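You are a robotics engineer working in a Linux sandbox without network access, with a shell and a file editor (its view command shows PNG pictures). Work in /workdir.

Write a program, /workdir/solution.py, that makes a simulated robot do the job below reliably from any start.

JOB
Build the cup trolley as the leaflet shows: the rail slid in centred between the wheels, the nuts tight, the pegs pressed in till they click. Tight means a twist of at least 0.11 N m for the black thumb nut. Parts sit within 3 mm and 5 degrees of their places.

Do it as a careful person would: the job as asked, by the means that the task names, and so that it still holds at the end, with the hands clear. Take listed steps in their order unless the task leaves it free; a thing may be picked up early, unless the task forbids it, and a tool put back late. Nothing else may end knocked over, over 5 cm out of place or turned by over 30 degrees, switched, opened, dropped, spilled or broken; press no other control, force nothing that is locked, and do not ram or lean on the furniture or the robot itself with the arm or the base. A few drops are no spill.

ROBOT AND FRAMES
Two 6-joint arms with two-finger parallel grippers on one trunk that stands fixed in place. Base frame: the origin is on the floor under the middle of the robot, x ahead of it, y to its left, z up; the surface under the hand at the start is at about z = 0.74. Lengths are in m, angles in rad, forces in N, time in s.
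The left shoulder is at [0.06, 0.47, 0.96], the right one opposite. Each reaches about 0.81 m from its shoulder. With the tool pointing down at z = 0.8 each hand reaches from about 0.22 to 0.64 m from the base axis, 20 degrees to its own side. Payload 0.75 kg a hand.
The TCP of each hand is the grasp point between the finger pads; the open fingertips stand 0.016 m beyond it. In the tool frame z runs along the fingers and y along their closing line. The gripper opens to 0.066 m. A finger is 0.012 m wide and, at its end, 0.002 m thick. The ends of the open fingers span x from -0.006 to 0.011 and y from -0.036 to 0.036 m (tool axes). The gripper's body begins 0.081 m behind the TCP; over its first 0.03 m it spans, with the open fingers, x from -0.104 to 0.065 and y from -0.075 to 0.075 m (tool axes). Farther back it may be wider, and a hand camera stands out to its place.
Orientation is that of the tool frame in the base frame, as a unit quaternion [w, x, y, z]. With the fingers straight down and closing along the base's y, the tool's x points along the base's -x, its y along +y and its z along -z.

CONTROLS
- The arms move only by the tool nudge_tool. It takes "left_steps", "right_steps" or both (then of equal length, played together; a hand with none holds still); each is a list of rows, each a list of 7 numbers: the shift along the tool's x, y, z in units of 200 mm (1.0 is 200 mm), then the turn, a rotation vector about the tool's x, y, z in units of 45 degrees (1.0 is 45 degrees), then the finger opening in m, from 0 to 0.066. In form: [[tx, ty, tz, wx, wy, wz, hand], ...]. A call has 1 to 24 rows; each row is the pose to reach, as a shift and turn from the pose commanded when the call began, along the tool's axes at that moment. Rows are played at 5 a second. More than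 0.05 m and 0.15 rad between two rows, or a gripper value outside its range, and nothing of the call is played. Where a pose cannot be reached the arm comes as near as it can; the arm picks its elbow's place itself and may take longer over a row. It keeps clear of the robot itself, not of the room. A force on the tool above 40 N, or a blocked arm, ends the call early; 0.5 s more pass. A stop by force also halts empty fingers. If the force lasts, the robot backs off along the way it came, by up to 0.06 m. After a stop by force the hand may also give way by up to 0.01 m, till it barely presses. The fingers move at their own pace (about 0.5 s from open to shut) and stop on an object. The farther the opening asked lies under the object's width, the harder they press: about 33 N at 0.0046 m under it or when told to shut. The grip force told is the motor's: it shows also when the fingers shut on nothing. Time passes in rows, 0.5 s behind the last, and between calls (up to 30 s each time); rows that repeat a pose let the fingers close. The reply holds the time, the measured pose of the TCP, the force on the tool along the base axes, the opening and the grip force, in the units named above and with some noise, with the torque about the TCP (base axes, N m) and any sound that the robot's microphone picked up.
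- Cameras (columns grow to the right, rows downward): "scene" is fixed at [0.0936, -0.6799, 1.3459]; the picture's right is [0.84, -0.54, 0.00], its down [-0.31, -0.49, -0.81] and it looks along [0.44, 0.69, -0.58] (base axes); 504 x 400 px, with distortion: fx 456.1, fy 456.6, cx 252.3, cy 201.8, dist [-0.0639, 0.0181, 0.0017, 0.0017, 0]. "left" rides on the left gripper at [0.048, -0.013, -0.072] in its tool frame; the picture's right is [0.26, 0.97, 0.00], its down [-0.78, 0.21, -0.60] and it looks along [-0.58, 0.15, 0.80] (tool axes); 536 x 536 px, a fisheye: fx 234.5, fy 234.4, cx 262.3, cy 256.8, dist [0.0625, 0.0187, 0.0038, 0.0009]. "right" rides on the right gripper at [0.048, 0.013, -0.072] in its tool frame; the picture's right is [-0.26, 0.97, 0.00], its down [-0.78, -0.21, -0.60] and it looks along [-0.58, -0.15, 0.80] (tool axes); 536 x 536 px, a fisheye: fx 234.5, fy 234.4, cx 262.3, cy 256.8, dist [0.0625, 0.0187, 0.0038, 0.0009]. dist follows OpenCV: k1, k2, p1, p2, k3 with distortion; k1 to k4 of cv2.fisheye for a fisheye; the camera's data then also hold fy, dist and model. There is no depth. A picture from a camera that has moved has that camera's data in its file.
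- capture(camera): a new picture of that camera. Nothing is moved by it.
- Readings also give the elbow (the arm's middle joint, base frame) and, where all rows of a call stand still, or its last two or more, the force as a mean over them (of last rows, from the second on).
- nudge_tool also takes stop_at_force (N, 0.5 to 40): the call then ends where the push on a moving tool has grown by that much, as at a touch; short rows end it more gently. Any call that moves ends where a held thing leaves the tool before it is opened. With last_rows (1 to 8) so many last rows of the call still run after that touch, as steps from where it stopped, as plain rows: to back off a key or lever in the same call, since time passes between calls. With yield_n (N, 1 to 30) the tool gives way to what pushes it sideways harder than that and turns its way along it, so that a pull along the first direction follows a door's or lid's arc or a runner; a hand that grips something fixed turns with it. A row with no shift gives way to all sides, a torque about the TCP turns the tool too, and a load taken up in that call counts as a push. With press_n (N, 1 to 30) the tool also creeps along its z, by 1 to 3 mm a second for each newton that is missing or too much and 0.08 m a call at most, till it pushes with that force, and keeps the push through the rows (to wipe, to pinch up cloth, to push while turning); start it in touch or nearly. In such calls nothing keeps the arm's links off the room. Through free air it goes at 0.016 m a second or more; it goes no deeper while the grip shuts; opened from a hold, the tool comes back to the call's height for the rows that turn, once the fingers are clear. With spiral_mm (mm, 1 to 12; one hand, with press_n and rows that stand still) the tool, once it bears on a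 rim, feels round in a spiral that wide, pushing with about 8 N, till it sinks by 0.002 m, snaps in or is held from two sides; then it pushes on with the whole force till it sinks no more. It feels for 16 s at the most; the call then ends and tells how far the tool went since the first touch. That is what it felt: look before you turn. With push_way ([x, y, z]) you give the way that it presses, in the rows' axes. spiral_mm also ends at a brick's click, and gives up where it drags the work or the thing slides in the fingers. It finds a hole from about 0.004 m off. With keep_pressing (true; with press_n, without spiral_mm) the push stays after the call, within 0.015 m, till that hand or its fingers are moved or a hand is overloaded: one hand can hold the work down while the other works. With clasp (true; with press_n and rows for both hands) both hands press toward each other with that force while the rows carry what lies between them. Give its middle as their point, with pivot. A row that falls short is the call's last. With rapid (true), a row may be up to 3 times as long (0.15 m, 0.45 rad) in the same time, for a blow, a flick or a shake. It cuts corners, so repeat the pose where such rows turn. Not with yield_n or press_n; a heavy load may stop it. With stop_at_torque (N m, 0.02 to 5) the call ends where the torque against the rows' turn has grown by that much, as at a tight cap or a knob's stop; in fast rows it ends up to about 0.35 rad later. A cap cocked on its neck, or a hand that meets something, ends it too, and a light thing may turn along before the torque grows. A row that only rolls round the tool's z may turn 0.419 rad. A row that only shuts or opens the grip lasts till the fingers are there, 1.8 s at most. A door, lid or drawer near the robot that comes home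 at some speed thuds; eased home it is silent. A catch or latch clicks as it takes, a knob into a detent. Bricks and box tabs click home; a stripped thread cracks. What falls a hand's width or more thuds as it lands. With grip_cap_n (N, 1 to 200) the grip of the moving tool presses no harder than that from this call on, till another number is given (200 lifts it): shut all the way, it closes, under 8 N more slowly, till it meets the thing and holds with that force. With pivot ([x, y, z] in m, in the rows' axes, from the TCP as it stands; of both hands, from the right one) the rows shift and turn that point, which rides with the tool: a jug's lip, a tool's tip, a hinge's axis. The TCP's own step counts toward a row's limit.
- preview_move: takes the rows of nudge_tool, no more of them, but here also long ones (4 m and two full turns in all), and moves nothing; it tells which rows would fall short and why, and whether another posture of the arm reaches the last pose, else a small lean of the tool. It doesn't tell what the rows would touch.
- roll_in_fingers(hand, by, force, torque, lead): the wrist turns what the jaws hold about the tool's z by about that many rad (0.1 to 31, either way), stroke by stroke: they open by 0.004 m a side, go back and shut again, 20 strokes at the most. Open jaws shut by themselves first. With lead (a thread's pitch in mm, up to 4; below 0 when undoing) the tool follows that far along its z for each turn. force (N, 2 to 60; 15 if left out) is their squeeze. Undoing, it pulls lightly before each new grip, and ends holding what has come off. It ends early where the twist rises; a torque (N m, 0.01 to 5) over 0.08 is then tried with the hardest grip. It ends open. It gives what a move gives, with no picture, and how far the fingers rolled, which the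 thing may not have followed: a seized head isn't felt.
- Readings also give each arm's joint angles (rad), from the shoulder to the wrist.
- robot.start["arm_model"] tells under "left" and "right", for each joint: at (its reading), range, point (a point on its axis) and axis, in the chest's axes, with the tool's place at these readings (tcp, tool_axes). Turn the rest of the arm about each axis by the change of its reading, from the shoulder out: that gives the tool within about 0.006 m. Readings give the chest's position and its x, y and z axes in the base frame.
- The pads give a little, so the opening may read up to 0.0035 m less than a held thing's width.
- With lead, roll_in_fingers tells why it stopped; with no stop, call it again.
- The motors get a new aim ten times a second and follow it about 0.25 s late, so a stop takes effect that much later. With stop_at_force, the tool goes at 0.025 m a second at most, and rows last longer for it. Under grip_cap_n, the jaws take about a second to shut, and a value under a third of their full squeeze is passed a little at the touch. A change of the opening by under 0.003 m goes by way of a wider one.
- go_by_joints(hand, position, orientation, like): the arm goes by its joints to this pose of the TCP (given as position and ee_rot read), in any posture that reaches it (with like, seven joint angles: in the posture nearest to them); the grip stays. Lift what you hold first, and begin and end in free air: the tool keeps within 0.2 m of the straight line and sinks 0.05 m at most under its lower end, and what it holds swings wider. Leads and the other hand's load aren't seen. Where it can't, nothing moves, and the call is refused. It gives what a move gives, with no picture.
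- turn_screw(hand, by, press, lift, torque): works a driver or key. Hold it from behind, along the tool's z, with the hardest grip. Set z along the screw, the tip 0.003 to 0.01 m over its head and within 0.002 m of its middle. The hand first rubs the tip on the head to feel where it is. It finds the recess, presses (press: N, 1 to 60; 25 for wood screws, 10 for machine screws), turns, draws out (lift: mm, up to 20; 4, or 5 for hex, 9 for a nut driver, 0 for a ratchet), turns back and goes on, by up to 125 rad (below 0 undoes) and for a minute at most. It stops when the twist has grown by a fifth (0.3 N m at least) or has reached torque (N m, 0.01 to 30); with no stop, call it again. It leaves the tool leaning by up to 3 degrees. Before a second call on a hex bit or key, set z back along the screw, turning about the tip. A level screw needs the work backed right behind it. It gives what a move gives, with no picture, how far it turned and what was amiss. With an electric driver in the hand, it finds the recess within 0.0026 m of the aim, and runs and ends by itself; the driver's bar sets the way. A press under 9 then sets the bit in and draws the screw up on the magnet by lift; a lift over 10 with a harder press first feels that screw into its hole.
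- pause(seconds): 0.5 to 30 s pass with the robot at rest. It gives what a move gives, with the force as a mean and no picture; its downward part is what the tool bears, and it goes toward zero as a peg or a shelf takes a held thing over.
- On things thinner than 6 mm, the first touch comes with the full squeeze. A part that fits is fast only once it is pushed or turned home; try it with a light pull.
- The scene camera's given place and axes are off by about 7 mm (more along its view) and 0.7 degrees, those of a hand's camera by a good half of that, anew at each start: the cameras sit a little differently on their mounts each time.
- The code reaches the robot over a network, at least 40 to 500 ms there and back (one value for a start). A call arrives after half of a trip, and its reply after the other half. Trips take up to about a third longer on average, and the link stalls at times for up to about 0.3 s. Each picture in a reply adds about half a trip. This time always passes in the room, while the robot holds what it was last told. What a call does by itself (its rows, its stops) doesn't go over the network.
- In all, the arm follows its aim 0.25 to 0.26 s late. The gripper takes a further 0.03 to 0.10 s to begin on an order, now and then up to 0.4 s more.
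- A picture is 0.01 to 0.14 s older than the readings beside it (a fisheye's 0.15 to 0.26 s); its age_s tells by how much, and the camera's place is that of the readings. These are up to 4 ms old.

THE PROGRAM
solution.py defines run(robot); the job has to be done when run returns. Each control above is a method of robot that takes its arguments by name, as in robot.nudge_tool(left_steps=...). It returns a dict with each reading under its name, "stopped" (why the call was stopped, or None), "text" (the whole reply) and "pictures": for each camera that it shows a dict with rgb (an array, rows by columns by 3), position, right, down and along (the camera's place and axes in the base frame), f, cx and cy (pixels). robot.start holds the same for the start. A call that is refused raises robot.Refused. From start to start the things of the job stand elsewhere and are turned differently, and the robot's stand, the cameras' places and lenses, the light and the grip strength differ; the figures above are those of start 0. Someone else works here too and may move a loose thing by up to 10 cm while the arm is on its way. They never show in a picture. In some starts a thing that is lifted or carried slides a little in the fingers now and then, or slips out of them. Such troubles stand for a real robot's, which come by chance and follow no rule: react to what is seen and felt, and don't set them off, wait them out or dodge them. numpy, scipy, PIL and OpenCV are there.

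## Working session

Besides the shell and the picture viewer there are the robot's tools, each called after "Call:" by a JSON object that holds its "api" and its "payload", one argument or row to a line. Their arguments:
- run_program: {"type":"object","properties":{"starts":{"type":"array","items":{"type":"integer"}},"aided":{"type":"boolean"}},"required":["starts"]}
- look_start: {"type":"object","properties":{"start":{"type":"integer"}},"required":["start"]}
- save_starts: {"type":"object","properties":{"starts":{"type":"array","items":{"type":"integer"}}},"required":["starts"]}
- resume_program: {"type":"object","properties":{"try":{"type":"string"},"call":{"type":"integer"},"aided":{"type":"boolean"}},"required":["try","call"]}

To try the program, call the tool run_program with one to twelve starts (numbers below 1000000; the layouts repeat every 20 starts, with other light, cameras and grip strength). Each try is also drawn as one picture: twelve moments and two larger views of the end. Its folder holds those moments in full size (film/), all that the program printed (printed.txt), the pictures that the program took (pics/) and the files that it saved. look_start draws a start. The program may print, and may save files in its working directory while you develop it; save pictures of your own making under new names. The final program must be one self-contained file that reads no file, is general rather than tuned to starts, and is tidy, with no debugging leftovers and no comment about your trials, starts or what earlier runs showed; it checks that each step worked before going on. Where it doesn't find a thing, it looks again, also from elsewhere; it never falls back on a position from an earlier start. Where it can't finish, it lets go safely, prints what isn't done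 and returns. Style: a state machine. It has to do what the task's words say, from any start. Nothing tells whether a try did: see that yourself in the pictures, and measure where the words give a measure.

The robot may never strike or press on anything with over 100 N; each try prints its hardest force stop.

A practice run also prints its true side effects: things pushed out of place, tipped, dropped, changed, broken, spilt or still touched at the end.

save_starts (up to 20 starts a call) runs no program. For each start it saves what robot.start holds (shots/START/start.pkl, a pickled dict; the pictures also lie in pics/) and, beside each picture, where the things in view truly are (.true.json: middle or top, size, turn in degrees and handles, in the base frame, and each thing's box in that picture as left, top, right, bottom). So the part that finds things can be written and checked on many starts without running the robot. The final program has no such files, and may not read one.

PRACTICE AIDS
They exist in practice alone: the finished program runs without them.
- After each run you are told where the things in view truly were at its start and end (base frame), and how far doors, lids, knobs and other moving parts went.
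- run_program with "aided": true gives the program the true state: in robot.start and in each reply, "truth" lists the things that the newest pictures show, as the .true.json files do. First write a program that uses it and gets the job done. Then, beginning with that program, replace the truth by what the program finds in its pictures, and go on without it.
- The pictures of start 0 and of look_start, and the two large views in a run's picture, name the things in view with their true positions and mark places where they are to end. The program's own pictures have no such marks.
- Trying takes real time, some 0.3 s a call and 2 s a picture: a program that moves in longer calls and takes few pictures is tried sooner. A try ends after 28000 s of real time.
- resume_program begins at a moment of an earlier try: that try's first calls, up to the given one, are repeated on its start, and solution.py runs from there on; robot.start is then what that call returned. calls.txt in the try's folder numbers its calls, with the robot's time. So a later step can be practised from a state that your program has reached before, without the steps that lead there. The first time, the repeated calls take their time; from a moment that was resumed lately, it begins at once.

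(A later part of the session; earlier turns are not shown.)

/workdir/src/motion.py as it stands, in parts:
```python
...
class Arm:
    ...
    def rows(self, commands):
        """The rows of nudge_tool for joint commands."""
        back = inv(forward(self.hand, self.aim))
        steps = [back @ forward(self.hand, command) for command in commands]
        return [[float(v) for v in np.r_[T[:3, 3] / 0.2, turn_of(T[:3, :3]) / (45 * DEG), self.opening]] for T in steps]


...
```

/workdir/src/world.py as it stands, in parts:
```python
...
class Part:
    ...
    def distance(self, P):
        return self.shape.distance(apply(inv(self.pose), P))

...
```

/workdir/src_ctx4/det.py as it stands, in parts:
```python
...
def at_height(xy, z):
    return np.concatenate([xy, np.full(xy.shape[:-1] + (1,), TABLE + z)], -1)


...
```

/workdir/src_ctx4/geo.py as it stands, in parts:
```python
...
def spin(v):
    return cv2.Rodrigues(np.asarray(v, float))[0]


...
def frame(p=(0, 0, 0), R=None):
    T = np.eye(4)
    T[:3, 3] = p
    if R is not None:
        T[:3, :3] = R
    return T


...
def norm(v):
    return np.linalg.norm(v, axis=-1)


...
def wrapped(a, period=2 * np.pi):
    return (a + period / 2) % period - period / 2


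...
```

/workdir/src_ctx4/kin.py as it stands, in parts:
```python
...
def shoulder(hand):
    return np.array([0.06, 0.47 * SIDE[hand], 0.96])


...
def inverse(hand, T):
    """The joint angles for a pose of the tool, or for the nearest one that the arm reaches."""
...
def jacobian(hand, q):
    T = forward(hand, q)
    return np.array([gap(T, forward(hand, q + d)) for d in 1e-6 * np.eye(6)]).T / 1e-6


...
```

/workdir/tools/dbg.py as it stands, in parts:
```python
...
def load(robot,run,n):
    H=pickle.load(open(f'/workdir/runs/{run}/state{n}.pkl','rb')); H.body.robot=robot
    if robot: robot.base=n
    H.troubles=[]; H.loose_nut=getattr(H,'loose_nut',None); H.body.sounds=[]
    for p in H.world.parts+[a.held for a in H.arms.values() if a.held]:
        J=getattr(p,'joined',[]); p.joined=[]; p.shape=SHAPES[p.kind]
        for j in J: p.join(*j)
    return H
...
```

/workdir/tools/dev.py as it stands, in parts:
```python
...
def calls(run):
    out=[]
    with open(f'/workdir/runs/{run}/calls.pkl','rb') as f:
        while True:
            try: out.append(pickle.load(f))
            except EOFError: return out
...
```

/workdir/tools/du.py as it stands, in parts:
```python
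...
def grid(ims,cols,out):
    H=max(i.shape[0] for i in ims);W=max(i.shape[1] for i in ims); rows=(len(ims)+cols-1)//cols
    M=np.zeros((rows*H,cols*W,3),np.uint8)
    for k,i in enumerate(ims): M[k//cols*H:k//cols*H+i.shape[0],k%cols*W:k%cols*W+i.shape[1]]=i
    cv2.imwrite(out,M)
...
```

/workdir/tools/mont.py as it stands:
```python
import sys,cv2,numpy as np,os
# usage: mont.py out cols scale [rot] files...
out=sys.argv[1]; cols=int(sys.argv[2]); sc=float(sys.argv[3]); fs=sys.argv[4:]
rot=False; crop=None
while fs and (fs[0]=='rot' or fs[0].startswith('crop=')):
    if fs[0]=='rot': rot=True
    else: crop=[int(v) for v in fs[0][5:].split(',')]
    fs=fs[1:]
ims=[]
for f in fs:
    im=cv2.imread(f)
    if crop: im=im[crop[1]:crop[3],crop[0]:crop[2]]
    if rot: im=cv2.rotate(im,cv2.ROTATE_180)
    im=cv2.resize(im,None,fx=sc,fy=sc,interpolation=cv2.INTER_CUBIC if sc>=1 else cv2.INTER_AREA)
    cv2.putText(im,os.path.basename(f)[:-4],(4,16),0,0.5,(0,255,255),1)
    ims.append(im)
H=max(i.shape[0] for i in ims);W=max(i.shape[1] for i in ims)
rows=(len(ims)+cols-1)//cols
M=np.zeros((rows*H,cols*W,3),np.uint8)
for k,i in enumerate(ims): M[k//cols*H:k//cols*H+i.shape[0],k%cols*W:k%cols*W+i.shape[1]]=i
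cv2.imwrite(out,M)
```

View /tmp/a.png

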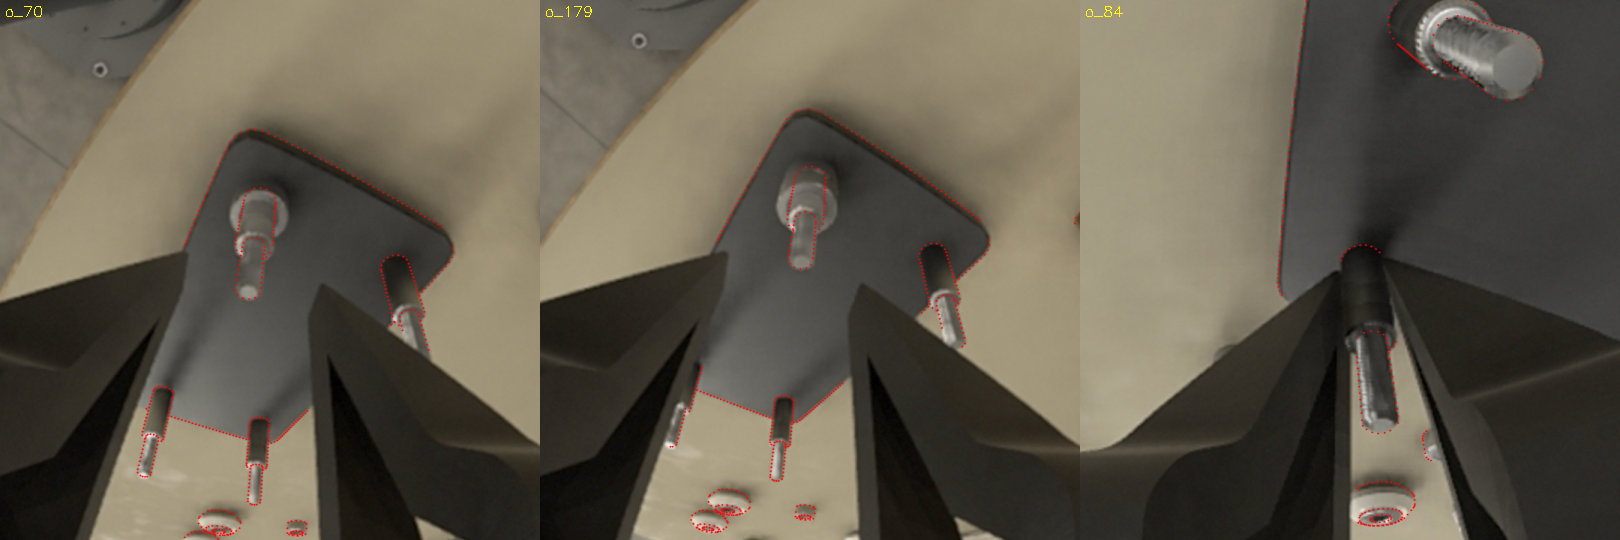

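```bash
cd /workdir; python - <<'EOF'
import sys; sys.path.insert(0,'/workdir/tools')
from dbg import *
np.set_printoptions(precision=1)
def series(run):
    aim={}; out=[]
    for n,(name,kw,r) in enumerate(calls(run)):
        if isinstance(r,str) or name in('capture','start'): continue
        for h in SIDE:
            w,x,y,z=r[h+'_ee_rot']; T=frame(r[h+'_position'],Rotation.from_quat([x,y,z,w]).as_matrix()); q=inverse(h,T)
            if name=='go_by_joints' and kw['hand']==h:
                w,x,y,z=kw['orientation']; aim[h]=frame(kw['position'],Rotation.from_quat([x,y,z,w]).as_matrix())
            if name=='nudge_tool' and h+'_steps' in kw and h in aim:
                row=np.array(kw[h+'_steps'][-1]); aim[h]=aim[h]@frame(row[:3]*0.2,spin(row[3:6]*45*DEG))
                tau=jacobian(h,q).T@np.r_[r[h+'_wrist_force'],r[h+'_moment']]
                out.append(dict(n=n,h=h,q=q,e=wrapped(q-inverse(h,aim[h])),tau=tau,stop=bool(r['stopped']),w=r[h+'_grip_width'],T=T,F=np.array(r[h+'_wrist_force']),rows=len(kw[h+'_steps'])))
                if r['stopped']: aim[h]=T
    return out
for run in ['024_start2%d'%k for k in range(6)]:
    print(run)
    for s in series(run):
        if 0.008<s['w']<0.0105 and s['n']<130 and s['rows']>2: print(s['n'],s['h'][0],'reach %.0f z %.0f'%(norm(s['T'][:2,3]-shoulder(s['h'])[:2])*1e3,s['T'][2,3]*1e3),'q',s['q'][1:3]/DEG,'e',s['e'][1:5]*1e3,'tau',s['tau'][1:5],'S' if s['stop'] else '')
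EOF
```

```text
024_start20
37 l reach 556 z 818 q [50.8 55.9] e [44.7  0.8  2.4  9. ] tau [4.1 3.2 0.1 1. ] 
38 l reach 458 z 812 q [32.5 92. ] e [39.1  4.6  0.5  0.8] tau [ 1.7 -0.5  0.3 -0.7] 
39 l reach 457 z 773 q [36.7 93.3] e [32.1 11.7  0.2 -0.2] tau [1.8 1.  0.1 0. ] 
024_start21
85 r reach 577 z 788 q [61.3 41.7] e [96.9 16.2  4.1 -1.5] tau [ 3.  -3.2  0.1 -5.1] 
86 r reach 564 z 792 q [61.3 41.1] e [ 355.9 -582.2  -54.4  498.3] tau [4.2 5.  0.2 3.1] S
87 r reach 560 z 807 q [61.2 38.4] e [ 33.4 -14.9  -0.3  15.2] tau [6.  4.4 0.4 1.5] 
88 r reach 565 z 811 q [59.8 40.2] e [ 52.9 -84.9   2.5 154. ] tau [4.4 4.4 0.2 2.5] S
89 r reach 555 z 815 q [59.3 40.7] e [ 19.3  55.7   3.  -31.1] tau [ 4.2  0.7  0.1 -1.6] 
90 r reach 553 z 810 q [58.8 42.7] e [ 35.3 -35.6   7.3 160.9] tau [2.2 1.6 0.1 0.5] S
91 r reach 553 z 835 q [57.8 39.8] e [12.9 -9.7  1.4  5.9] tau [ 2.8  1.3  0.2 -0.2] 
92 r reach 578 z 812 q [57.1 45.3] e [5.6 2.9 2.6 4.8] tau [4.2 4.2 0.2 2.3] 
93 r reach 579 z 775 q [60.3 46.2] e [ 5.8 -7.6 -0.7 18.5] tau [-1.1 -0.5 -0.1  0.1] 
121 r reach 571 z 782 q [61.5 41.9] e [104.5  17.8  -0.6  -4.8] tau [ 3.6  3.4 -0.1  1.9] S
122 r reach 557 z 787 q [61.6 41. ] e [ 199.  -373.1  -19.4  268.5] tau [4.3 4.9 0.3 3. ] S
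024_start22
38 r reach 570 z 811 q [53.5 52. ] e [47.2 11.1 -1.9 -5.5] tau [ 1.1 -2.6  0.2 -2.8] 
39 r reach 507 z 811 q [39.9 78.3] e [40.8  5.2 -1.4  4.4] tau [3.6 2.9 0.2 0.8] 
40 r reach 505 z 773 q [43.1 80.3] e [26.6 23.9  2.8 -6.6] tau [ 3.2  3.6 -0.   1.5] 
024_start23
51 r reach 615 z 776 q [58.1 51.1] e [104.2  11.6   0.3  -0.3] tau [ 0.  -0.3  0.1 -0.2] S
52 r reach 596 z 779 q [57.  51.8] e [ 342.1 -580.1   10.3  388. ] tau [4.6 5.9 0.1 3.5] S
53 r reach 592 z 788 q [56.9 50.2] e [ 42.3 -10.4   0.4   0.3] tau [ 2.6 -0.7 -0.3 -1.9] 
54 r reach 586 z 783 q [56.8 51.4] e [ 103.6 -128.8   12.9  232.1] tau [3.9 4.4 0.1 2.3] S
55 r reach 583 z 800 q [55.7 50. ] e [23.4 -4.7  0.7  1.7] tau [ 1.2 -2.2 -0.3 -2.6] 
56 r reach 618 z 800 q [54.3 54.1] e [ 27.7 -13.5   7.2  11.8] tau [ 3.   1.1 -0.2 -0.1] 
57 r reach 621 z 770 q [56.8 55.4] e [10.1 -9.3  6.9  3.6] tau [ 1.6  0.9 -0.3  0.1] 
85 r reach 576 z 813 q [52.4 54.1] e [46.2  9.2  3.5  4. ] tau [4.2 2.8 0.3 0.7] 
86 r reach 555 z 794 q [52.2 58.4] e [ 294.2 -423.8   35.7  232.6] tau [4.1 5.3 0.1 2.9] S
87 r reach 552 z 812 q [51.1 57. ] e [22.3 -1.   4.4 -0.6] tau [3.9 2.9 0.3 0.9] 
88 r reach 576 z 800 q [53.6 54.4] e [26.8 -8.   3.3  0.1] tau [ 1.2 -1.2  0.1 -1.6] 
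89 r reach 577 z 771 q [56.  55.5] e [  9.6 -10.8  -1.7  12.1] tau [-0.5  1.5 -0.1  1.6] 
118 r reach 566 z 784 q [54.5 55.8] e [94.1 19.4  0.7 -4.6] tau [ 4.8 -0.5  0.1 -2.6] 
119 r reach 551 z 787 q [54.5 55.3] e [ 334.6 -468.5   39.8  289.5] tau [3.6 4.3 0.2 2.2] S
120 r reach 550 z 809 q [52.9 54.1] e [14.6 -0.7  1.1 -3.1] tau [ 2.2  0.1  0.1 -0.9] 
121 r reach 574 z 800 q [53.5 54.7] e [22.2  3.9 -1.  -3. ] tau [ 3.   1.1 -0.3 -0.3] 
122 r reach 577 z 772 q [56.1 55.3] e [ 9.  -5.3 -7.   8. ] tau [-1.7 -1.1 -0.2 -0.2] 
024_start24
42 r reach 561 z 820 q [53.  51.1] e [39.7 13.6 -0.5 -2.6] tau [ 3.1  1.6 -0.1  0.1] 
43 r reach 500 z 817 q [39.7 77.4] e [10.5 -0.7 -1.3  9.7] tau [ 0.4 -0.2 -0.5 -0.1] 
44 r reach 499 z 816 q [39.8 77.5] e [35.   8.3 -2.7  6.8] tau [ 3.2  3.5 -0.3  1.3] 
45 r reach 500 z 776 q [43.8 78.4] e [31.5  9.  -3.2  3.9] tau [ 2.7  2.7 -0.2  1.1] 
024_start25
52 r reach 591 z 814 q [52.7 53.4] e [44.1 10.8 -0.1  2.6] tau [ 2.1 -0.2 -0.2 -1. ] 
53 r reach 481 z 811 q [31.9 93.6] e [34.5  9.5 -2.7  3.2] tau [ 3.5  3.  -0.3  0.8] 
54 r reach 483 z 773 q [36.5 94. ] e [31.5  4.8 -1.5  9.1] tau [1.6 0.9 0.1 0.3] 
```

```bash
cd /workdir; cut -c1-190 runs/024_start22/log.txt | grep -v "^  T" | grep -v "^ L[0-9]* . [a-z]* 0.[6-9][0-9] \[[-0. 1-9]*\]\( held 0.[5-9].*\)\?$" | sed 's/  */ /g' | head -170
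```

```text
== 20 clear t 28
 take nut [370.7 95.7] left cost 0.0 tilt 0 head 365
== 31 clear t 65
== 31 set_plate t 65
 take plate [508.4 -41.9] right cost 1.1 tilt 0 head 294
== 43 set_plate t 90
== 43 spacers t 90
 take spacer [ 516. -299.2] right cost 3.8 tilt 10 head -6
 L49 r spacer 0.58 [-0.3 -1.5 -0. ]
 L52 r plate 0.83 [-0.4 -0.4 -0.1] held 0.46 [-1.1 -0.7 2. 0. 0. -0. ] w15.5
 L56 r plate 0.82 [ 0.2 -0.1 0. ] held 0.41 [-0.4 -0.2 0.9 0. 0. -0. ] w15.5
 L62 r plate 0.81 [ 0.3 -0.3 0.1] held 0.35 [-0.4 -0.6 0. 0. 0. -0. ] w15.5
 sunk 5.9 [0.6 0.4]
 down [-0.4 -1.5 -1.6]
 seat 0.99 12
== 71 spacers t 134
 take spacer [ 383.4 -100.3] right cost 4.7 tilt 18 head -4
 sunk 1.6 [-0.1 -0.7]
 sunk 8.0 [-1.8 -2.4]
 down [-0.8 -1. -0.3]
 seat 0.94 12
== 106 spacers t 190
 take spacer [408.6 -61.8] right cost 2.6 tilt 0 head -5
 sunk 0.5 [-0.3 0.4]
 sunk 8.1 [-0.2 -1. ]
 down [-0.1 -0.2 0.9]
 seat 0.84 13
== 134 spacers t 234
 take spacer [ 659.8 -303.2] right cost 4.7 tilt 18 head -1
 sunk 4.8 [-0.8 -0.6]
 down [1.2 0.5 1.2]
 seat 0.95 12
== 159 spacers t 274
== 159 wheels t 274
 take wheel [ 531.9 -230.1] right cost 0.9 tilt 10 head 3
 sunk 4.6 [-1. -1.]
 down [-0.3 0. 0.9]
 seat 0.87 21
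== 185 wheels t 313
 take wheel [ 607.3 -226. ] right cost 2.5 tilt 18 head 6
 sunk 8.4 [-0.8 -0.9]
 down [0.5 1.9 3.4]
 seat 0.80 21
== 210 wheels t 354
 take wheel [ 620.4 -130.2] right cost 3.8 tilt 25 head -1
 sunk 5.0 [-0.7 -0.1]
 down [-0.2 -0.1 -0.4]
 seat 0.88 21
== 239 wheels t 399
 take wheel [604.6 -68.7] right cost 6.6 tilt 31 head -6
 sunk 1.0 [1. 2.9]
 sunk 5.4 [-1.4 -1.2]
 down [-0.1 -0.7 0.7]
 seat 0.81 21
== 265 wheels t 443
== 265 rail t 443
 take rail [ 361.3 -274.9] right cost 0.8 tilt 0 head 87
 pair [-0.3 -2.3] [ 0.2 1.2 0.8 -7.2 2.8 2.4]
 pair [-0. 11.8] [ 4.2 -17.7 -1.8 4.3 5.5 25.2]
 pair [0.3 1.2] [-0.2 0.2 2.9 3.6 -4. 2.4]
== 309 centre_rail t 513
 rail 0.90 -39.9
 rail 0.89 0.2
== 318 deck t 527
 take deck [562.3 224.5] left cost 0.3 tilt 0 head 326
 L327 l held 0.87 [ 0.2 -0.1 -0. 0. -0.2 0.3] w39.6 T plate[326,43,28]y-89t0 rail[326,43,28]y-89t0 deck[563,226,51]y64t0
 L334 l held 0.84 [ 0. -0.1 -0. -0.1 -0.1 0.1] w39.6 T plate[326,43,28]y-89t0 rail[326,43,28]y-89t0 deck[326,43,71]y91t0
 sunk 5.1 [-0.4 0.2]
 down [-0.5 0.4 0.3]
 L337 l held 0.81 [ 0.1 0. 0. 0.1 0. -0. ] w39.6 T plate[326,43,28]y-89t0 rail[326,43,28]y-89t0 deck[326,44,50]y91t0
[0.4, 0.74, 0.86, 0.76, 0.42, 0.37, 0.69, 0.79, 0.7, 0.37]
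== 340 nuts t 566
 take nut [300.2 198. ] left cost 1.7 tilt 0 head 364
== 357 tighten t 601
 nut 0.87 [ 0.2 -0.1 4.6] [-1.8 -0.7 -1.2] [22.0] 0.01 
 nut 0.85 [0.1 0. 3.9] [-0.5 -0.4 -1. ] [17.8] -0.03 
 nut 0.86 [0.3 0.1 3.1] [-1.5 0.9 -2.8] [12.3] -0.04 
 nut 0.73 [0.3 0. 2.2] [ 0.1 -0.2 -1.3] [7.1] 0.00 
 nut 0.76 [ 0.1 -0. 1.4] [-1.5 0.1 -2.7] [2.1] 0.07 0.05 0.08 0.07 0.04 0.06 0.02 0.03 0.05 0.03 -0.04 
 nut 0.72 [ 0.1 -0.1 0.7] [ 0.5 -0.4 -1.2] -0.01 -0.00 0.00 0.03 0.02 0.00 0.06 0.06 -0.01 0.03 0.01 0.08 0.04 0.04 0.25 
 nut 0.70 [ 0.2 0. -0.2] [ 0.1 -1.9 -0.9] 0.19 
 nut 0.67 [ 0.1 -0. -0.1] [ 0.1 0.2 -1.5] 0.24 
== 445 nuts t 721
 take nut [445.6 161.7] left cost 1.7 tilt 0 head 354
== 467 tighten t 766
 nut 0.78 [-0.1 -0. 5.2] [0.8 0.5 5.3] [25.9] 0.04 
 nut 0.86 [-0.2 0.1 4.7] [ 0.9 -0.5 -0.8] [22.7] 0.04 
 nut 0.84 [-0.2 0.1 4.1] [ 0.4 -1.2 -1.7] [18.6] -0.02 
 nut 0.81 [-0.1 -0. 3.2] [ 0.5 -1.7 -1.5] [13.3] -0.01 
 nut 0.80 [-0.2 0. 2.1] [ 0. -0. -2.1] [6.4] 0.03 
 nut 0.84 [-0.2 0.2 1.1] [-1.3 2.2 -3.4] -0.01 0.03 -0.00 0.01 0.00 0.10 0.02 0.04 0.00 0.09 -0.03 0.06 -0.02 0.03 0.20 
 nut 0.73 [-0.3 -0.1 0.4] [ 0.4 -1.2 -1.2] 0.35 
 nut 0.63 [-0.3 -0.2 0.1] [ 1.8 -2.3 0.8] 0.36 
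== 552 nuts t 888
 take nut [428.7 247.6] left cost 1.7 tilt 0 head 376
== 568 tighten t 923
 nut 0.86 [-0. -0.2 5.1] [-1.1 0.8 -1.8] [25.1] 0.04 
 nut 0.89 [-0.1 -0.1 4.4] [-1.5 0.4 -2.7] [20.6] 0.04 
 nut 0.87 [-0. -0.1 3.5] [ 0.1 0.5 -4. ] [15.1] -0.00 
 nut 0.80 [-0.1 -0.1 2.5] [-0.9 -0.4 -1.2] [8.7] -0.04 
 nut 0.79 [-0.1 -0.1 1.7] [-0.4 -0.7 -0.8] [3.6] 0.05 0.03 -0.02 -0.00 0.01 -0.07 0.05 
 nut 0.76 [ 0. -0.1 1.1] [ 0.1 -0.9 1.3] 0.05 0.01 0.06 0.03 -0.00 -0.00 0.04 0.06 0.05 0.01 0.00 0.01 0.02 0.04 0.08 0.22 
 nut 0.76 [-0. -0.1 0. ] [-1. 0.5 -2. ] 0.30 
 nut 0.77 [-0. -0.1 -0.1] [ 0.4 0.6 -1.9] 0.27 
== 658 nuts t 1048
 take nut [448.9 69. ] left cost 1.7 tilt 0 head 361
== 680 tighten t 1092
 L683 l plate 0.52 [-0.3 0.2 -0.1]
 nut 0.84 [-0.4 -0.5 5.5] [0. 0.7 5.5] [27.4] 0.08 
 nut 0.84 [-0.5 -0.6 4. ] [ 0.8 -1. -1.7] [18.3] 0.03 
 nut 0.91 [-0.2 -0. 4.1] [ 1.1 -0.5 -0.5] [18.6] 0.01 
 L707 l plate 0.59 [ 0.5 -0.8 0.1]
 nut 0.90 [-0.2 0.1 3.5] [ 0.2 -0.7 -0.6] [15.3] 0.03 
 L713 l plate 0.57 [-0.3 -0.5 -0. ]
 nut 0.84 [-0.2 -0. 3. ] [-0.3 -1.1 -0.7] [12.0] 0.05 
 L722 l plate 0.57 [-0.1 -0. -0.5]
 nut 0.88 [-0.2 0. 2. ] [-0.3 -1. -1.5] [5.5] 0.34 0.28 
 L729 l plate 0.59 [-0.7 -0.1 -0.9]
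 nut 0.85 [-0.1 -0.1 1.4] [-1.6 0.3 -2.7] STOPPED 735 stopped in row 5 (left hand): the held thing left the tool; the commanded pose is now the measured one
[1.9] -0.03 
 L738 l plate 0.57 [1.5 5.6 7.8]
 nut 0.96 [-0.4 -0.1 1.1] [16.2 15.7 -3.9] 
 nut 0.81 [-0.2 -0. 1. ] [ 1.2 10.7 -2.8] 0.29 
 nut 0.91 [-0.2 -0.1 0.8] [-2.6 -0.6 -0.7] 0.26 
 L764 l plate 0.57 [0.1 0.2 0.1]
 nut 0.73 [-0.2 -0.2 1.1] [-0.2 -2.6 0.3] 0.30 
== 769 nuts t 1229
== 769 pad t 1229
 take pad [360.8 301.5] left cost 1.7 tilt 0 head 359
 sunk 4.4 [-0.2 0.7]
 down [ 0.2 -0.2 -0.3]
 pad 0.93 [ 0.4 -0.2 0.8]
== 792 pegs t 1267
 take peg [372.9 188.4] left cost 2.5 tilt 0 head 312
 L794 l peg 0.53 [ 0.3 -0.5 -0.6]
 L797 l peg 0.59 [-0.8 -0.5 -0. ]
 sunk 1.3 [-0.8 -0.6]
 sunk 1.2 [-0.8 -0.9]
 sunk 0.9 [-2.3 1.1]
 press 5 [-1.9 1. 37.2] ['heard: snap']
 lean (0.82, array([-0.8, 3.3]), array([-1.3, -0.5, 0.1]))
== 820 pegs t 1316
 take peg [375.3 220.7] left cost 2.2 tilt 0 head 353
 sunk 2.3 [0.4 1. ]
 press 5 [ 0.2 0.7 38. ] []
 press 7 [ 0.3 0.6 35.6] ['heard: snap']
 lean (0.73, array([-4.8, 0.8]), array([-0.4, -1. , 0.6]))
== 850 pegs t 1360
 take peg [370.6 157.1] left cost 2.8 tilt 0 head 75
 L857 l peg 0.00 [-0. -0.3 -0. ]
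 sunk 2.8 [-0.8 0.4]
 press 5 [-0.5 0.1 36.6] ['heard: snap']
 lean (0.73, array([-3.1, -4.2]), array([ 0.9, -0.8, 0.1]))
== 875 pegs t 1400
== 875 inspect t 1400
== 876 done t 1405
```

```bash
cd /workdir; ls runs/024_start22 | grep -v "^o_\|^state"; ls runs/024_start22/film; python tools/mont.py /tmp/a.png 3 0.6 runs/024_start22/o_820.png runs/024_start22/o_850.png runs/024_start22/o_875.png; head -c 600 runs/024_start22/printed.txt
```

```text
calls.pkl
calls.txt
film
film.png
log.txt
looks.pkl
pics
printed.txt
solution.py
00_0s.png
01_56s.png
02_113s.png
03_163s.png
04_231s.png
05_325s.png
06_502s.png
07_696s.png
08_861s.png
09_1007s.png
10_1238s.png
11_1405s.png
done [] cpu 71 wall 2382
```

View /tmp/a.png

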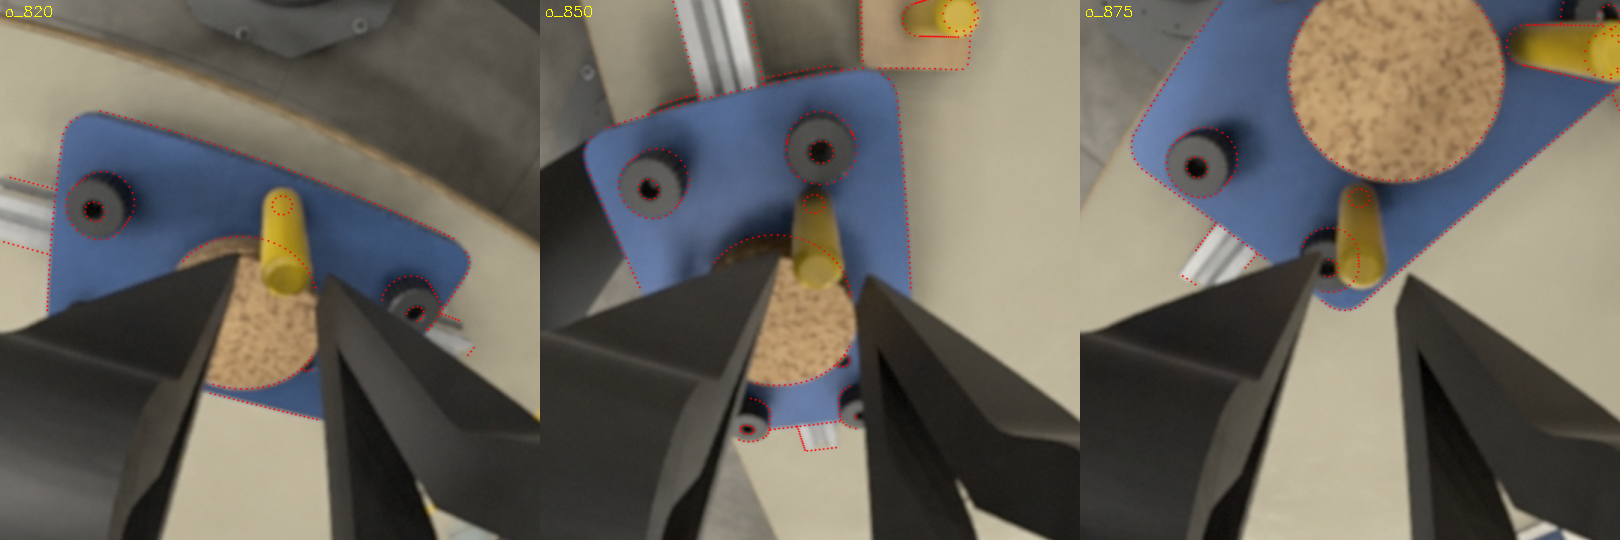

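View /workdir/runs/024_start22/film.png

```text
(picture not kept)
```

```bash
cd /workdir; sed -n '/== 135/,/== 208/p' runs/024_start24/log.txt | cut -c1-150 | head -24; python - <<'EOF'
import sys; sys.path.insert(0,'/workdir/tools')
from dbg import *
C=calls('024_start24')
for n in range(140,166):
    name,kw,r=C[n]
    if name=='capture' or isinstance(r,str): continue
    h='right'; rows=np.array(kw.get(h+'_steps',[[0]*7]))
    w,x,y,z=r[h+'_ee_rot']; q=inverse(h,frame(r[h+'_position'],Rotation.from_quat([x,y,z,w]).as_matrix()))
    print(n,name[:5],len(rows),(rows[-1]*[200,200,200,45,45,45,1000]),np.array(r[h+'_position'])*1e3,r[h+'_wrist_force'],q/DEG,np.array(r[h+'_joint angles'])[3:]/DEG,(r['stopped'] or '')[:30])
EOF
```

```text
== 135 spacers t 247
  T plate[356,-27,28]y-90t0 spacer[381,29,16]y-9t0 spacer[330,29,16]y149t0 spacer[329,-83,16]y-178t0
 take spacer [ 641.3 -405.1] right cost 13.7 tilt 37 head 294
 L137 r spacer 0.83 [-0.1  1.9  0. ]
 L140 r spacer 0.47 [ 0.3 -4.4 -0. ]
 L144 r plate 0.78 [-0.5  0.1 -0. ] held 0.75 [ 0.   2.3 -2.  -1.2 -1.3 -0. ] w15.3
 L149 r plate 0.83 [ 0.2 -0.7  0. ] held 0.89 [ 0.7  0.6 -1.   0.  -0.  -0. ] w15.3
 L154 r plate 0.84 [ 0.   0.1 -0.2] held 0.88 [ 0.6  0.1 -0.9  0.  -0.  -0. ] w15.3
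 L160 r plate 0.77 [-0.6  1.3  0. ] held 0.91 [ 0.1 -0.1 -0.3  0.   0.  -0. ] w15.3
 L165 r plate 0.81 [-7.3 -0.5 -6.3] held 0.87 [-0.2  0.2  0.4 -0.   0.   0. ] w15.3
 L170 r plate 0.84 [-8.4 -1.4 -8.1] held 0.88 [-0.2  0.1  0.3 -0.   0.   0. ] w15.3
   sunk 24.2 [10.7 -0.9]
   down [17.7  2.3 -2.4]
 L179 r plate 0.76 [ -7.3 -11.2 -12.4]
   seat 0.22 28
 L184 r plate 0.81 [-11.5  -1.4 -11.1]
   seat 0.28 29
 L189 r plate 0.81 [-5.5 -3.2 -9.1]
   seat 0.28 29
 L194 r plate 0.80 [-4.5  2.  -7.6]
   seat 0.22 29
 L199 r plate 0.78 [ -5.5  11.3 -10.1]
   seat 0.49 33
 L207 r plate 0.82 [-0.3 -0.4  0.2]
141 nudge 7 [-15.3  -0.4 -22.6  -0.1   0.   -0.2   0. ] [ 629.4 -408.4  782. ] [-0.9, -0.9, -1.2] [ 17.5  55.1  62.  -38.8  64.   96.2] [ 62.  -38.8  64.   96.2] 
142 nudge 24 [ 130.9  -50.2 -168.9   -5.7   55.7 -103.7    0. ] [ 507.2 -267.3  847.6] [1.5, 0.5, 1.7] [ 24.9  69.2  20.1  -1.5 124.3  -3.6] [ 19.2  -1.6 124.8  -3.7] 
143 nudge 23 [-34.3 185.8  22.1   2.3 -54.9 -94.9   0. ] [428.6 -96.4 799.7] [6.9, 4.3, -2.0] [  33.1   44.2   79.9   40.7   58.9 -108.4] [  79.9   40.7   58.8 -108.4] 
145 nudge 5 [2.1 0.4 8.1 1.  1.3 0.2 0. ] [426.8 -95.2 793.3] [0.4, 1.8, -1.6] [  33.8   44.    81.3   40.2   56.2 -108.2] [  81.4   40.2   56.1 -108.2] 
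146 nudge 5 [-2.4  1.2  0.4 -0.2 -0.2 -0.2  0. ] [422.9 -93.6 792.9] [-2.4, -0.6, -2.0] [  34.1   43.9   81.7   40.7   56.3 -108.8] [  81.8   40.6   56.2 -108.8] 
147 nudge 5 [-2.   1.1  0.1 -0.2 -0.2 -0.2  0. ] [420.3 -93.7 794. ] [-0.7, -0.6, -0.6] [  34.1   43.6   82.2   41.1   56.4 -109.1] [  82.2   41.1   56.4 -109.2] 
148 nudge 5 [-1.9  1.1  0.  -0.2 -0.2 -0.2  0. ] [417.7 -91.5 798.8] [-5.5, -3.7, 1.7] [  34.5   42.9   82.5   41.1   56.6 -109.1] [  82.6   41.1   56.5 -109.2] 
150 nudge 5 [-2.1 -0.4  0.2 -0.  -0.1 -0.2  0. ] [418.3 -90.6 800.6] [-5.9, -3.7, 1.4] [  34.5   42.9   82.2   40.9   56.8 -108.7] [  82.1   40.8   56.9 -108.6] 
151 nudge 5 [-1.6  1.  -0.3 -0.1 -0.2 -0.1  0. ] [415.9 -90.  801.1] [-6.2, -3.8, 0.4] [  34.6   42.8   82.4   41.3   57.1 -109.2] [  82.3   41.2   57.2 -109.3] 
152 nudge 5 [-1.5  0.9 -0.4 -0.1 -0.2 -0.1  0. ] [416.2 -89.  804.8] [-6.4, -4.3, 0.9] [  34.7   42.4   82.3   41.2   57.3 -109.1] [  82.3   41.2   57.3 -109.2] 
153 nudge 5 [-1.3  0.9 -0.5 -0.1 -0.2 -0.1  0. ] [414.8 -87.2 807.8] [-7.2, -4.9, 2.1] [  34.7   42.2   82.3   41.7   57.6 -109.3] [  82.3   41.6   57.6 -109.3] 
155 nudge 5 [-0.8 -0.8 -0.8  0.2 -0.5  0.3  0. ] [416.9 -89.8 811.3] [-7.2, -6.3, 3.0] [  34.2   41.6   82.9   42.4   57.5 -110. ] [  82.8   42.4   57.5 -110. ] 
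156 nudge 5 [-1.8  1.1 -0.  -0.1 -0.2 -0.2  0. ] [413.7 -85.7 811.3] [-8.2, -5.1, 2.5] [  34.8   41.8   82.6   42.5   57.6 -109.7] [  82.5   42.4   57.7 -109.8] 
157 nudge 4 [-0.9  0.8 -0.8 -0.1 -0.2 -0.1  0. ] [415.4 -86.6 812. ] [-8.0, -7.4, 3.4] [  34.5   41.8   82.6   42.8   57.7 -109.9] [  82.6   42.7   57.7 -109.8] 
158 nudge 4 [-1.4  0.9 -0.4 -0.1 -0.2 -0.1  0. ] [413.4 -85.8 814.2] [-8.4, -6.2, 2.3] [  34.7   41.6   82.4   42.5   58.3 -110. ] [  82.4   42.6   58.3 -110.1] 
159 nudge 8 [10.7  0.3 12.6  0.1 -0.2  0.   0. ] [410.6 -93.2 778. ] [-0.1, -1.0, -3.9] [  34.    45.8   82.6   44.    57.2 -111.9] [  82.6   43.9   57.1 -111.9] 
161 nudge 5 [-1.8  3.1  2.8 -0.1 -0.5 -0.3  0. ] [410.6 -85.1 797.1] [-8.6, -5.4, 3.5] [  34.7   43.2   83.6   44.9   56.2 -113.2] [  83.5   44.9   56.3 -113.2] 
162 nudge 4 [-1.2  0.8 -0.5 -0.1 -0.2 -0.1  0. ] [407.1 -86.2 797.9] [-7.8, -6.4, 3.3] [  34.6   42.9   84.3   45.3   56.5 -113.8] [  84.3   45.2   56.4 -113.7] 
163 nudge 4 [-1.   0.5 -0.2 -0.1 -0.2 -0.1  0. ] [405.9 -85.1 798.2] [-6.8, -4.8, 1.7] [  34.8   42.7   84.6   45.6   56.2 -114. ] [  84.6   45.5   56.2 -114. ] 
164 nudge 6 [-0.9  0.1 -0.2 -0.1 -0.2 -0.1  0. ] [413.8 -82.5 802.3] [0.9, -1.0, 2.7] [  34.5   43.1   82.9   45.4   56.6 -113.8] [  82.9   45.3   56.6 -113.8] 
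```

```bash
cd /workdir; python - <<'EOF'
import sys; sys.path.insert(0,'/workdir/tools')
from dbg import *
import glob,re,collections
C=calls('024_start24')
print([l for l in C[142][2]['text'].split('\n') if not l.startswith(('left','right','chest','clock'))])
cnt=collections.Counter()
for s in range(20,26):
    for n,(name,kw,r) in enumerate(calls(f'024_start{s}')):
        if isinstance(r,str) or name in('start','capture'): continue
        for l in r['text'].split('\n'):
            if not l.startswith(('left','right','chest','clock')): cnt[re.sub(r'[-\d.]+','#',l)[:230]]+=1
for k,v in cnt.most_common(): print(v,k)
print({h:[(np.round(j['range'],2).tolist()) for j in C[0][2]['arm_model'][h]['joints']] for h in ['right']} if 'joints' in C[0][2]['arm_model']['right'] else C[0][2]['arm_model']['right'].keys())
ims=[]
for s in range(20,26):
    H=load(None,f'024_start{s}',20); g=H.ground
    im=np.dstack([g.table*120,g.bare*120,np.clip(g.walls*1100,0,255)]).astype(np.uint8)
    for p in H.world.parts: im[p.distance(at_height(g.xy,0))<0]=255
    ims.append(np.ascontiguousarray(im[::-1,::-1]))
grid(ims,3,'/tmp/a.png')
EOF
```

```text
[]
165 stops so far: #, the hardest at # N
13 stopped in row # (right hand): the force on the tool passed its limit at # N (the readings are from after the stop); the commanded pose is now the measured one
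3 heard: snap
2 stopped in row # (right hand): the arm was blocked; the commanded pose is now the measured one
2 stopped in row # (left hand): the held thing left the tool; the commanded pose is now the measured one
1 stops so far: #
dict_keys(['at', 'range', 'point', 'axis', 'slides', 'tcp', 'tool_axes'])
```

View /tmp/a.png

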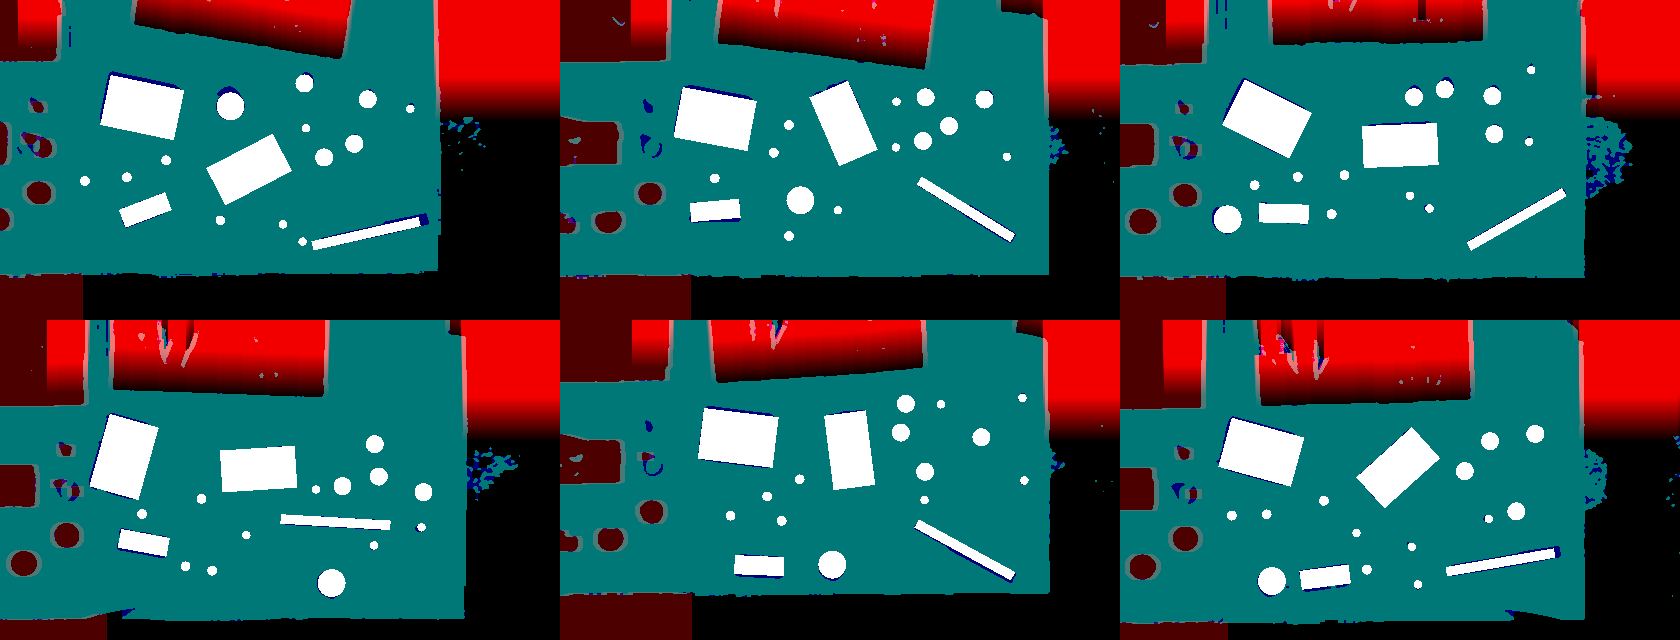

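```bash
cd /workdir; python - <<'EOF'
import sys; sys.path.insert(0,'/workdir/tools')
from dbg import *
C=calls('024_start24'); print(np.array(C[0][2]['arm_model']['right']['range'])/DEG)
# residual between expected reading and actual after free moves
import glob
for s in range(20,26):
    run=f'024_start{s}'; aim={}; out=[]
    for n,(name,kw,r) in enumerate(calls(run)):
        if isinstance(r,str) or name in('capture','start'): continue
        for h in SIDE:
            w,x,y,z=r[h+'_ee_rot']; T=frame(r[h+'_position'],Rotation.from_quat([x,y,z,w]).as_matrix()); q=inverse(h,T)
            if name=='go_by_joints' and kw['hand']==h:
                w,x,y,z=kw['orientation']; aim[h]=frame(kw['position'],Rotation.from_quat([x,y,z,w]).as_matrix())
            if name=='nudge_tool' and h+'_steps' in kw and h in aim:
                row=np.array(kw[h+'_steps'][-1]); aim[h]=aim[h]@frame(row[:3]*0.2,spin(row[3:6]*45*DEG))
                if r['stopped']: aim.pop(h); continue
                e=wrapped(q-inverse(h,aim[h]))*1e3
                if len(kw[h+'_steps'])>3 and kw[h+'_steps'][-1][:6]!=kw[h+'_steps'][-2][:6] and kw[h+'_steps'][-2][:6]==kw[h+'_steps'][-3][:6]: out.append(np.r_[n,e])
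    out=np.array(out); print(s,len(out),'med',np.median(out[:,1:],0),'p2',np.percentile(out[:,1:],2,0),'p98',np.percentile(out[:,1:],98,0))
EOF
```

```text
[[-175.  175.]
 [-104.   70.]
 [   0.    0.]
 [   2.  178.]
 [-175.  175.]
 [-105.  126.]
 [-175.  175.]]
20 285 med [-0.2 20.7  7.7  0.7  0.2 -0.6] p2 [ -4.7  -3.3  -0.5  -4.1 -18.4  -8.8] p98 [ 5.8 31.8 50.2  5.5 12.6  7.9]
21 59 med [ 0.2 23.2  8.3 -0.7 -0.5 -0.9] p2 [-2.   0.2  2.1 -3.2 -6.2 -4.6] p98 [ 3.2 38.4 17.7  4.1  6.   5. ]
22 415 med [ 0.5 26.5  5.6 -0.1  0.5  0.1] p2 [-4.1 16.  -8.4 -6.2 -7.4 -7.9] p98 [ 4.8 40.6 17.9  5.6 11.   9.6]
23 67 med [-0.1 25.   4.6 -0.   1.4 -0.7] p2 [ -5.    6.4 -11.8  -4.9  -4.7  -8.8] p98 [ 5.  45.8 11.4  5.5 14.2  4.5]
24 145 med [ 0.2 29.5  3.4 -1.2 -1.1  0.5] p2 [ -16.9    2.6  -77.8  -75.1 -187.6 -112.2] p98 [ 27.7 138.8  20.6 186.9  11.3 115.2]
25 337 med [ 1.  26.   6.4 -0.8  0.2  0.7] p2 [-3.8  2.9 -2.7 -6.8 -8.  -6.5] p98 [ 5.8 35.7 18.3  3.4  7.3  9. ]
```

```bash
cd /workdir; sed -n '/== 357/,/== 769/p' runs/024_start22/log.txt | grep -v "^  T" | sed 's/  */ /g' | awk '/^ L/{printf "%s | ", $0; next} {print substr($0,1,45) " ... " $NF}' | cut -c1-130 | grep -B0 -A2 " 0\.[123][0-9]$" | head -40; python tools/mont.py /tmp/a.png 3 0.6 runs/024_start22/o_683.png runs/024_start22/o_722.png runs/024_start22/o_62.png
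```

```text
 L408 l plate 0.74 [-0.1 -0. 0. ] |  nut 0.72 [ 0.1 -0.1 0.7] [ 0.5 -0.4 -1.2] -0 ... 0.25
 L431 l plate 0.75 [-0.3 0.1 0.3] |  nut 0.70 [ 0.2 0. -0.2] [ 0.1 -1.9 -0.9] 0.1 ... 0.19
 L437 l plate 0.76 [-0.2 0.1 0.1] |  nut 0.67 [ 0.1 -0. -0.1] [ 0.1 0.2 -1.5] 0.2 ... 0.24
== 445 nuts t 721 ... 721
 take nut [445.6 161.7] left cost 1.7 tilt 0  ... 354
--
 L515 l plate 0.72 [-0.2 0. 0.1] |  nut 0.84 [-0.2 0.2 1.1] [-1.3 2.2 -3.4] -0.0 ... 0.20
 L538 l plate 0.73 [-0.6 0.5 0.6] |  nut 0.73 [-0.3 -0.1 0.4] [ 0.4 -1.2 -1.2] 0. ... 0.35
 L547 l plate 0.75 [ 0.1 -0.4 0.5] |  nut 0.63 [-0.3 -0.2 0.1] [ 1.8 -2.3 0.8] 0.3 ... 0.36
== 552 nuts t 888 ... 888
 take nut [428.7 247.6] left cost 1.7 tilt 0  ... 376
--
 L618 l plate 0.71 [-0.5 0.5 -0.7] |  nut 0.76 [ 0. -0.1 1.1] [ 0.1 -0.9 1.3] 0.05 ... 0.22
 L642 l plate 0.70 [-1. 0.1 -0.9] |  nut 0.76 [-0. -0.1 0. ] [-1. 0.5 -2. ] 0.30  ... 0.30
 L650 l plate 0.74 [-0.2 0.3 -0.3] |  nut 0.77 [-0. -0.1 -0.1] [ 0.4 0.6 -1.9] 0.2 ... 0.27
== 658 nuts t 1048 ... 1048
 take nut [448.9 69. ] left cost 1.7 tilt 0 h ... 361
--
 L722 l plate 0.57 [-0.1 -0. -0.5] |  nut 0.88 [-0.2 0. 2. ] [-0.3 -1. -1.5] [5.5] ... 0.28
 L729 l plate 0.59 [-0.7 -0.1 -0.9] |  nut 0.85 [-0.1 -0.1 1.4] [-1.6 0.3 -2.7] STO ... one
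[1.9] -0.03  ... -0.03
--
 L746 l plate 0.60 [-0.3 11.2 4.5] |  nut 0.81 [-0.2 -0. 1. ] [ 1.2 10.7 -2.8] 0.2 ... 0.29
 L755 l plate 0.60 [-1.1 1.5 -1.8] |  nut 0.91 [-0.2 -0.1 0.8] [-2.6 -0.6 -0.7] 0. ... 0.26
 L764 l plate 0.57 [0.1 0.2 0.1] |  nut 0.73 [-0.2 -0.2 1.1] [-0.2 -2.6 0.3] 0.3 ... 0.30
== 769 nuts t 1229 ... 1229
```

View /tmp/a.png

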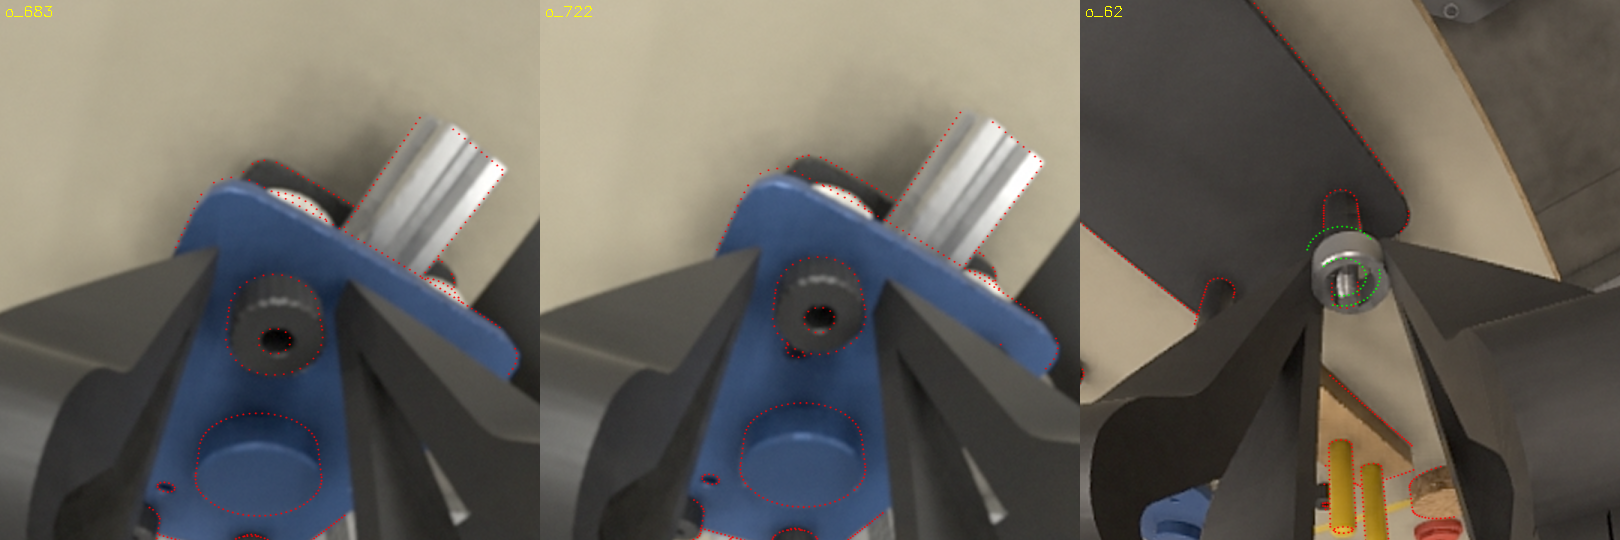

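```bash
cd /workdir; sed -n 1,30p tools/cal6.py | cut -c1-220
```

```text
import sys; sys.path.insert(0,'/workdir/tools')
from dbg import *
import kit
def looks(run):
    C=calls(run); out=[]
    with open(f'/workdir/runs/{run}/looks.pkl','rb') as f:
        while True:
            try: L=pickle.load(f)
            except EOFError: return out
            L['pic']=C[L['n']][2]['pictures'][L['hand']]; L['pic']=dict(L['pic'],rgb=np.asarray(L['pic']['rgb'],np.uint8)); L['run']=run; out.append(L)
def mkview(L):
    v=View(L['pic']); v.mask_hand(L['mount'],L['opening']); v.pose=L.setdefault('pose',L['tool']@L['mount']); v.tool=v.pose@inv(L['mount']); return v
def shape(S,kind,joined):
    s=S[kind]
    for k,p in joined: s=s.joined(S[k],p)
    return s
def mkparts(L,S):
    if 'P' not in L: L['P']=[[k,p,j,False] for k,p,j in L['parts'] if norm(p[:3,3]-L['tool'][:3,3])<0.19]+([[*L['held'],[],True]] if L['held'] else [])
    out=[]
    for k,p,j,h in L['P']: q=Part(k,p); q.shape=shape(S,k,j); q.joined=j; q.held=h; out.append(q)
    return out
def calibrate(LL,G,KEYS,SD,rounds=4,reach=2):
    keys=[k for kk in KEYS.values() for k in kk.split()]; G0=dict(G); n=len(keys)
    for it in range(rounds):
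        S=make_shapes(G); S2={k:make_shapes(dict(G,**{k:G[k]+0.1})) for k in keys}
        H=np.diag([SD.get(k,0.7)**-2 for k in keys]); b=-H@np.array([G[k]-G0[k] for k in keys]); sups={}
        for L in LL:
            v=mkview(L); parts=mkparts(L,S); eye=v.pose[:3,3]
            for inner in range(3):
                OO=[o for o in (Outline(v,p,parts) for p in parts) if len(o.P)>=8 and o.support()>0.5]
```

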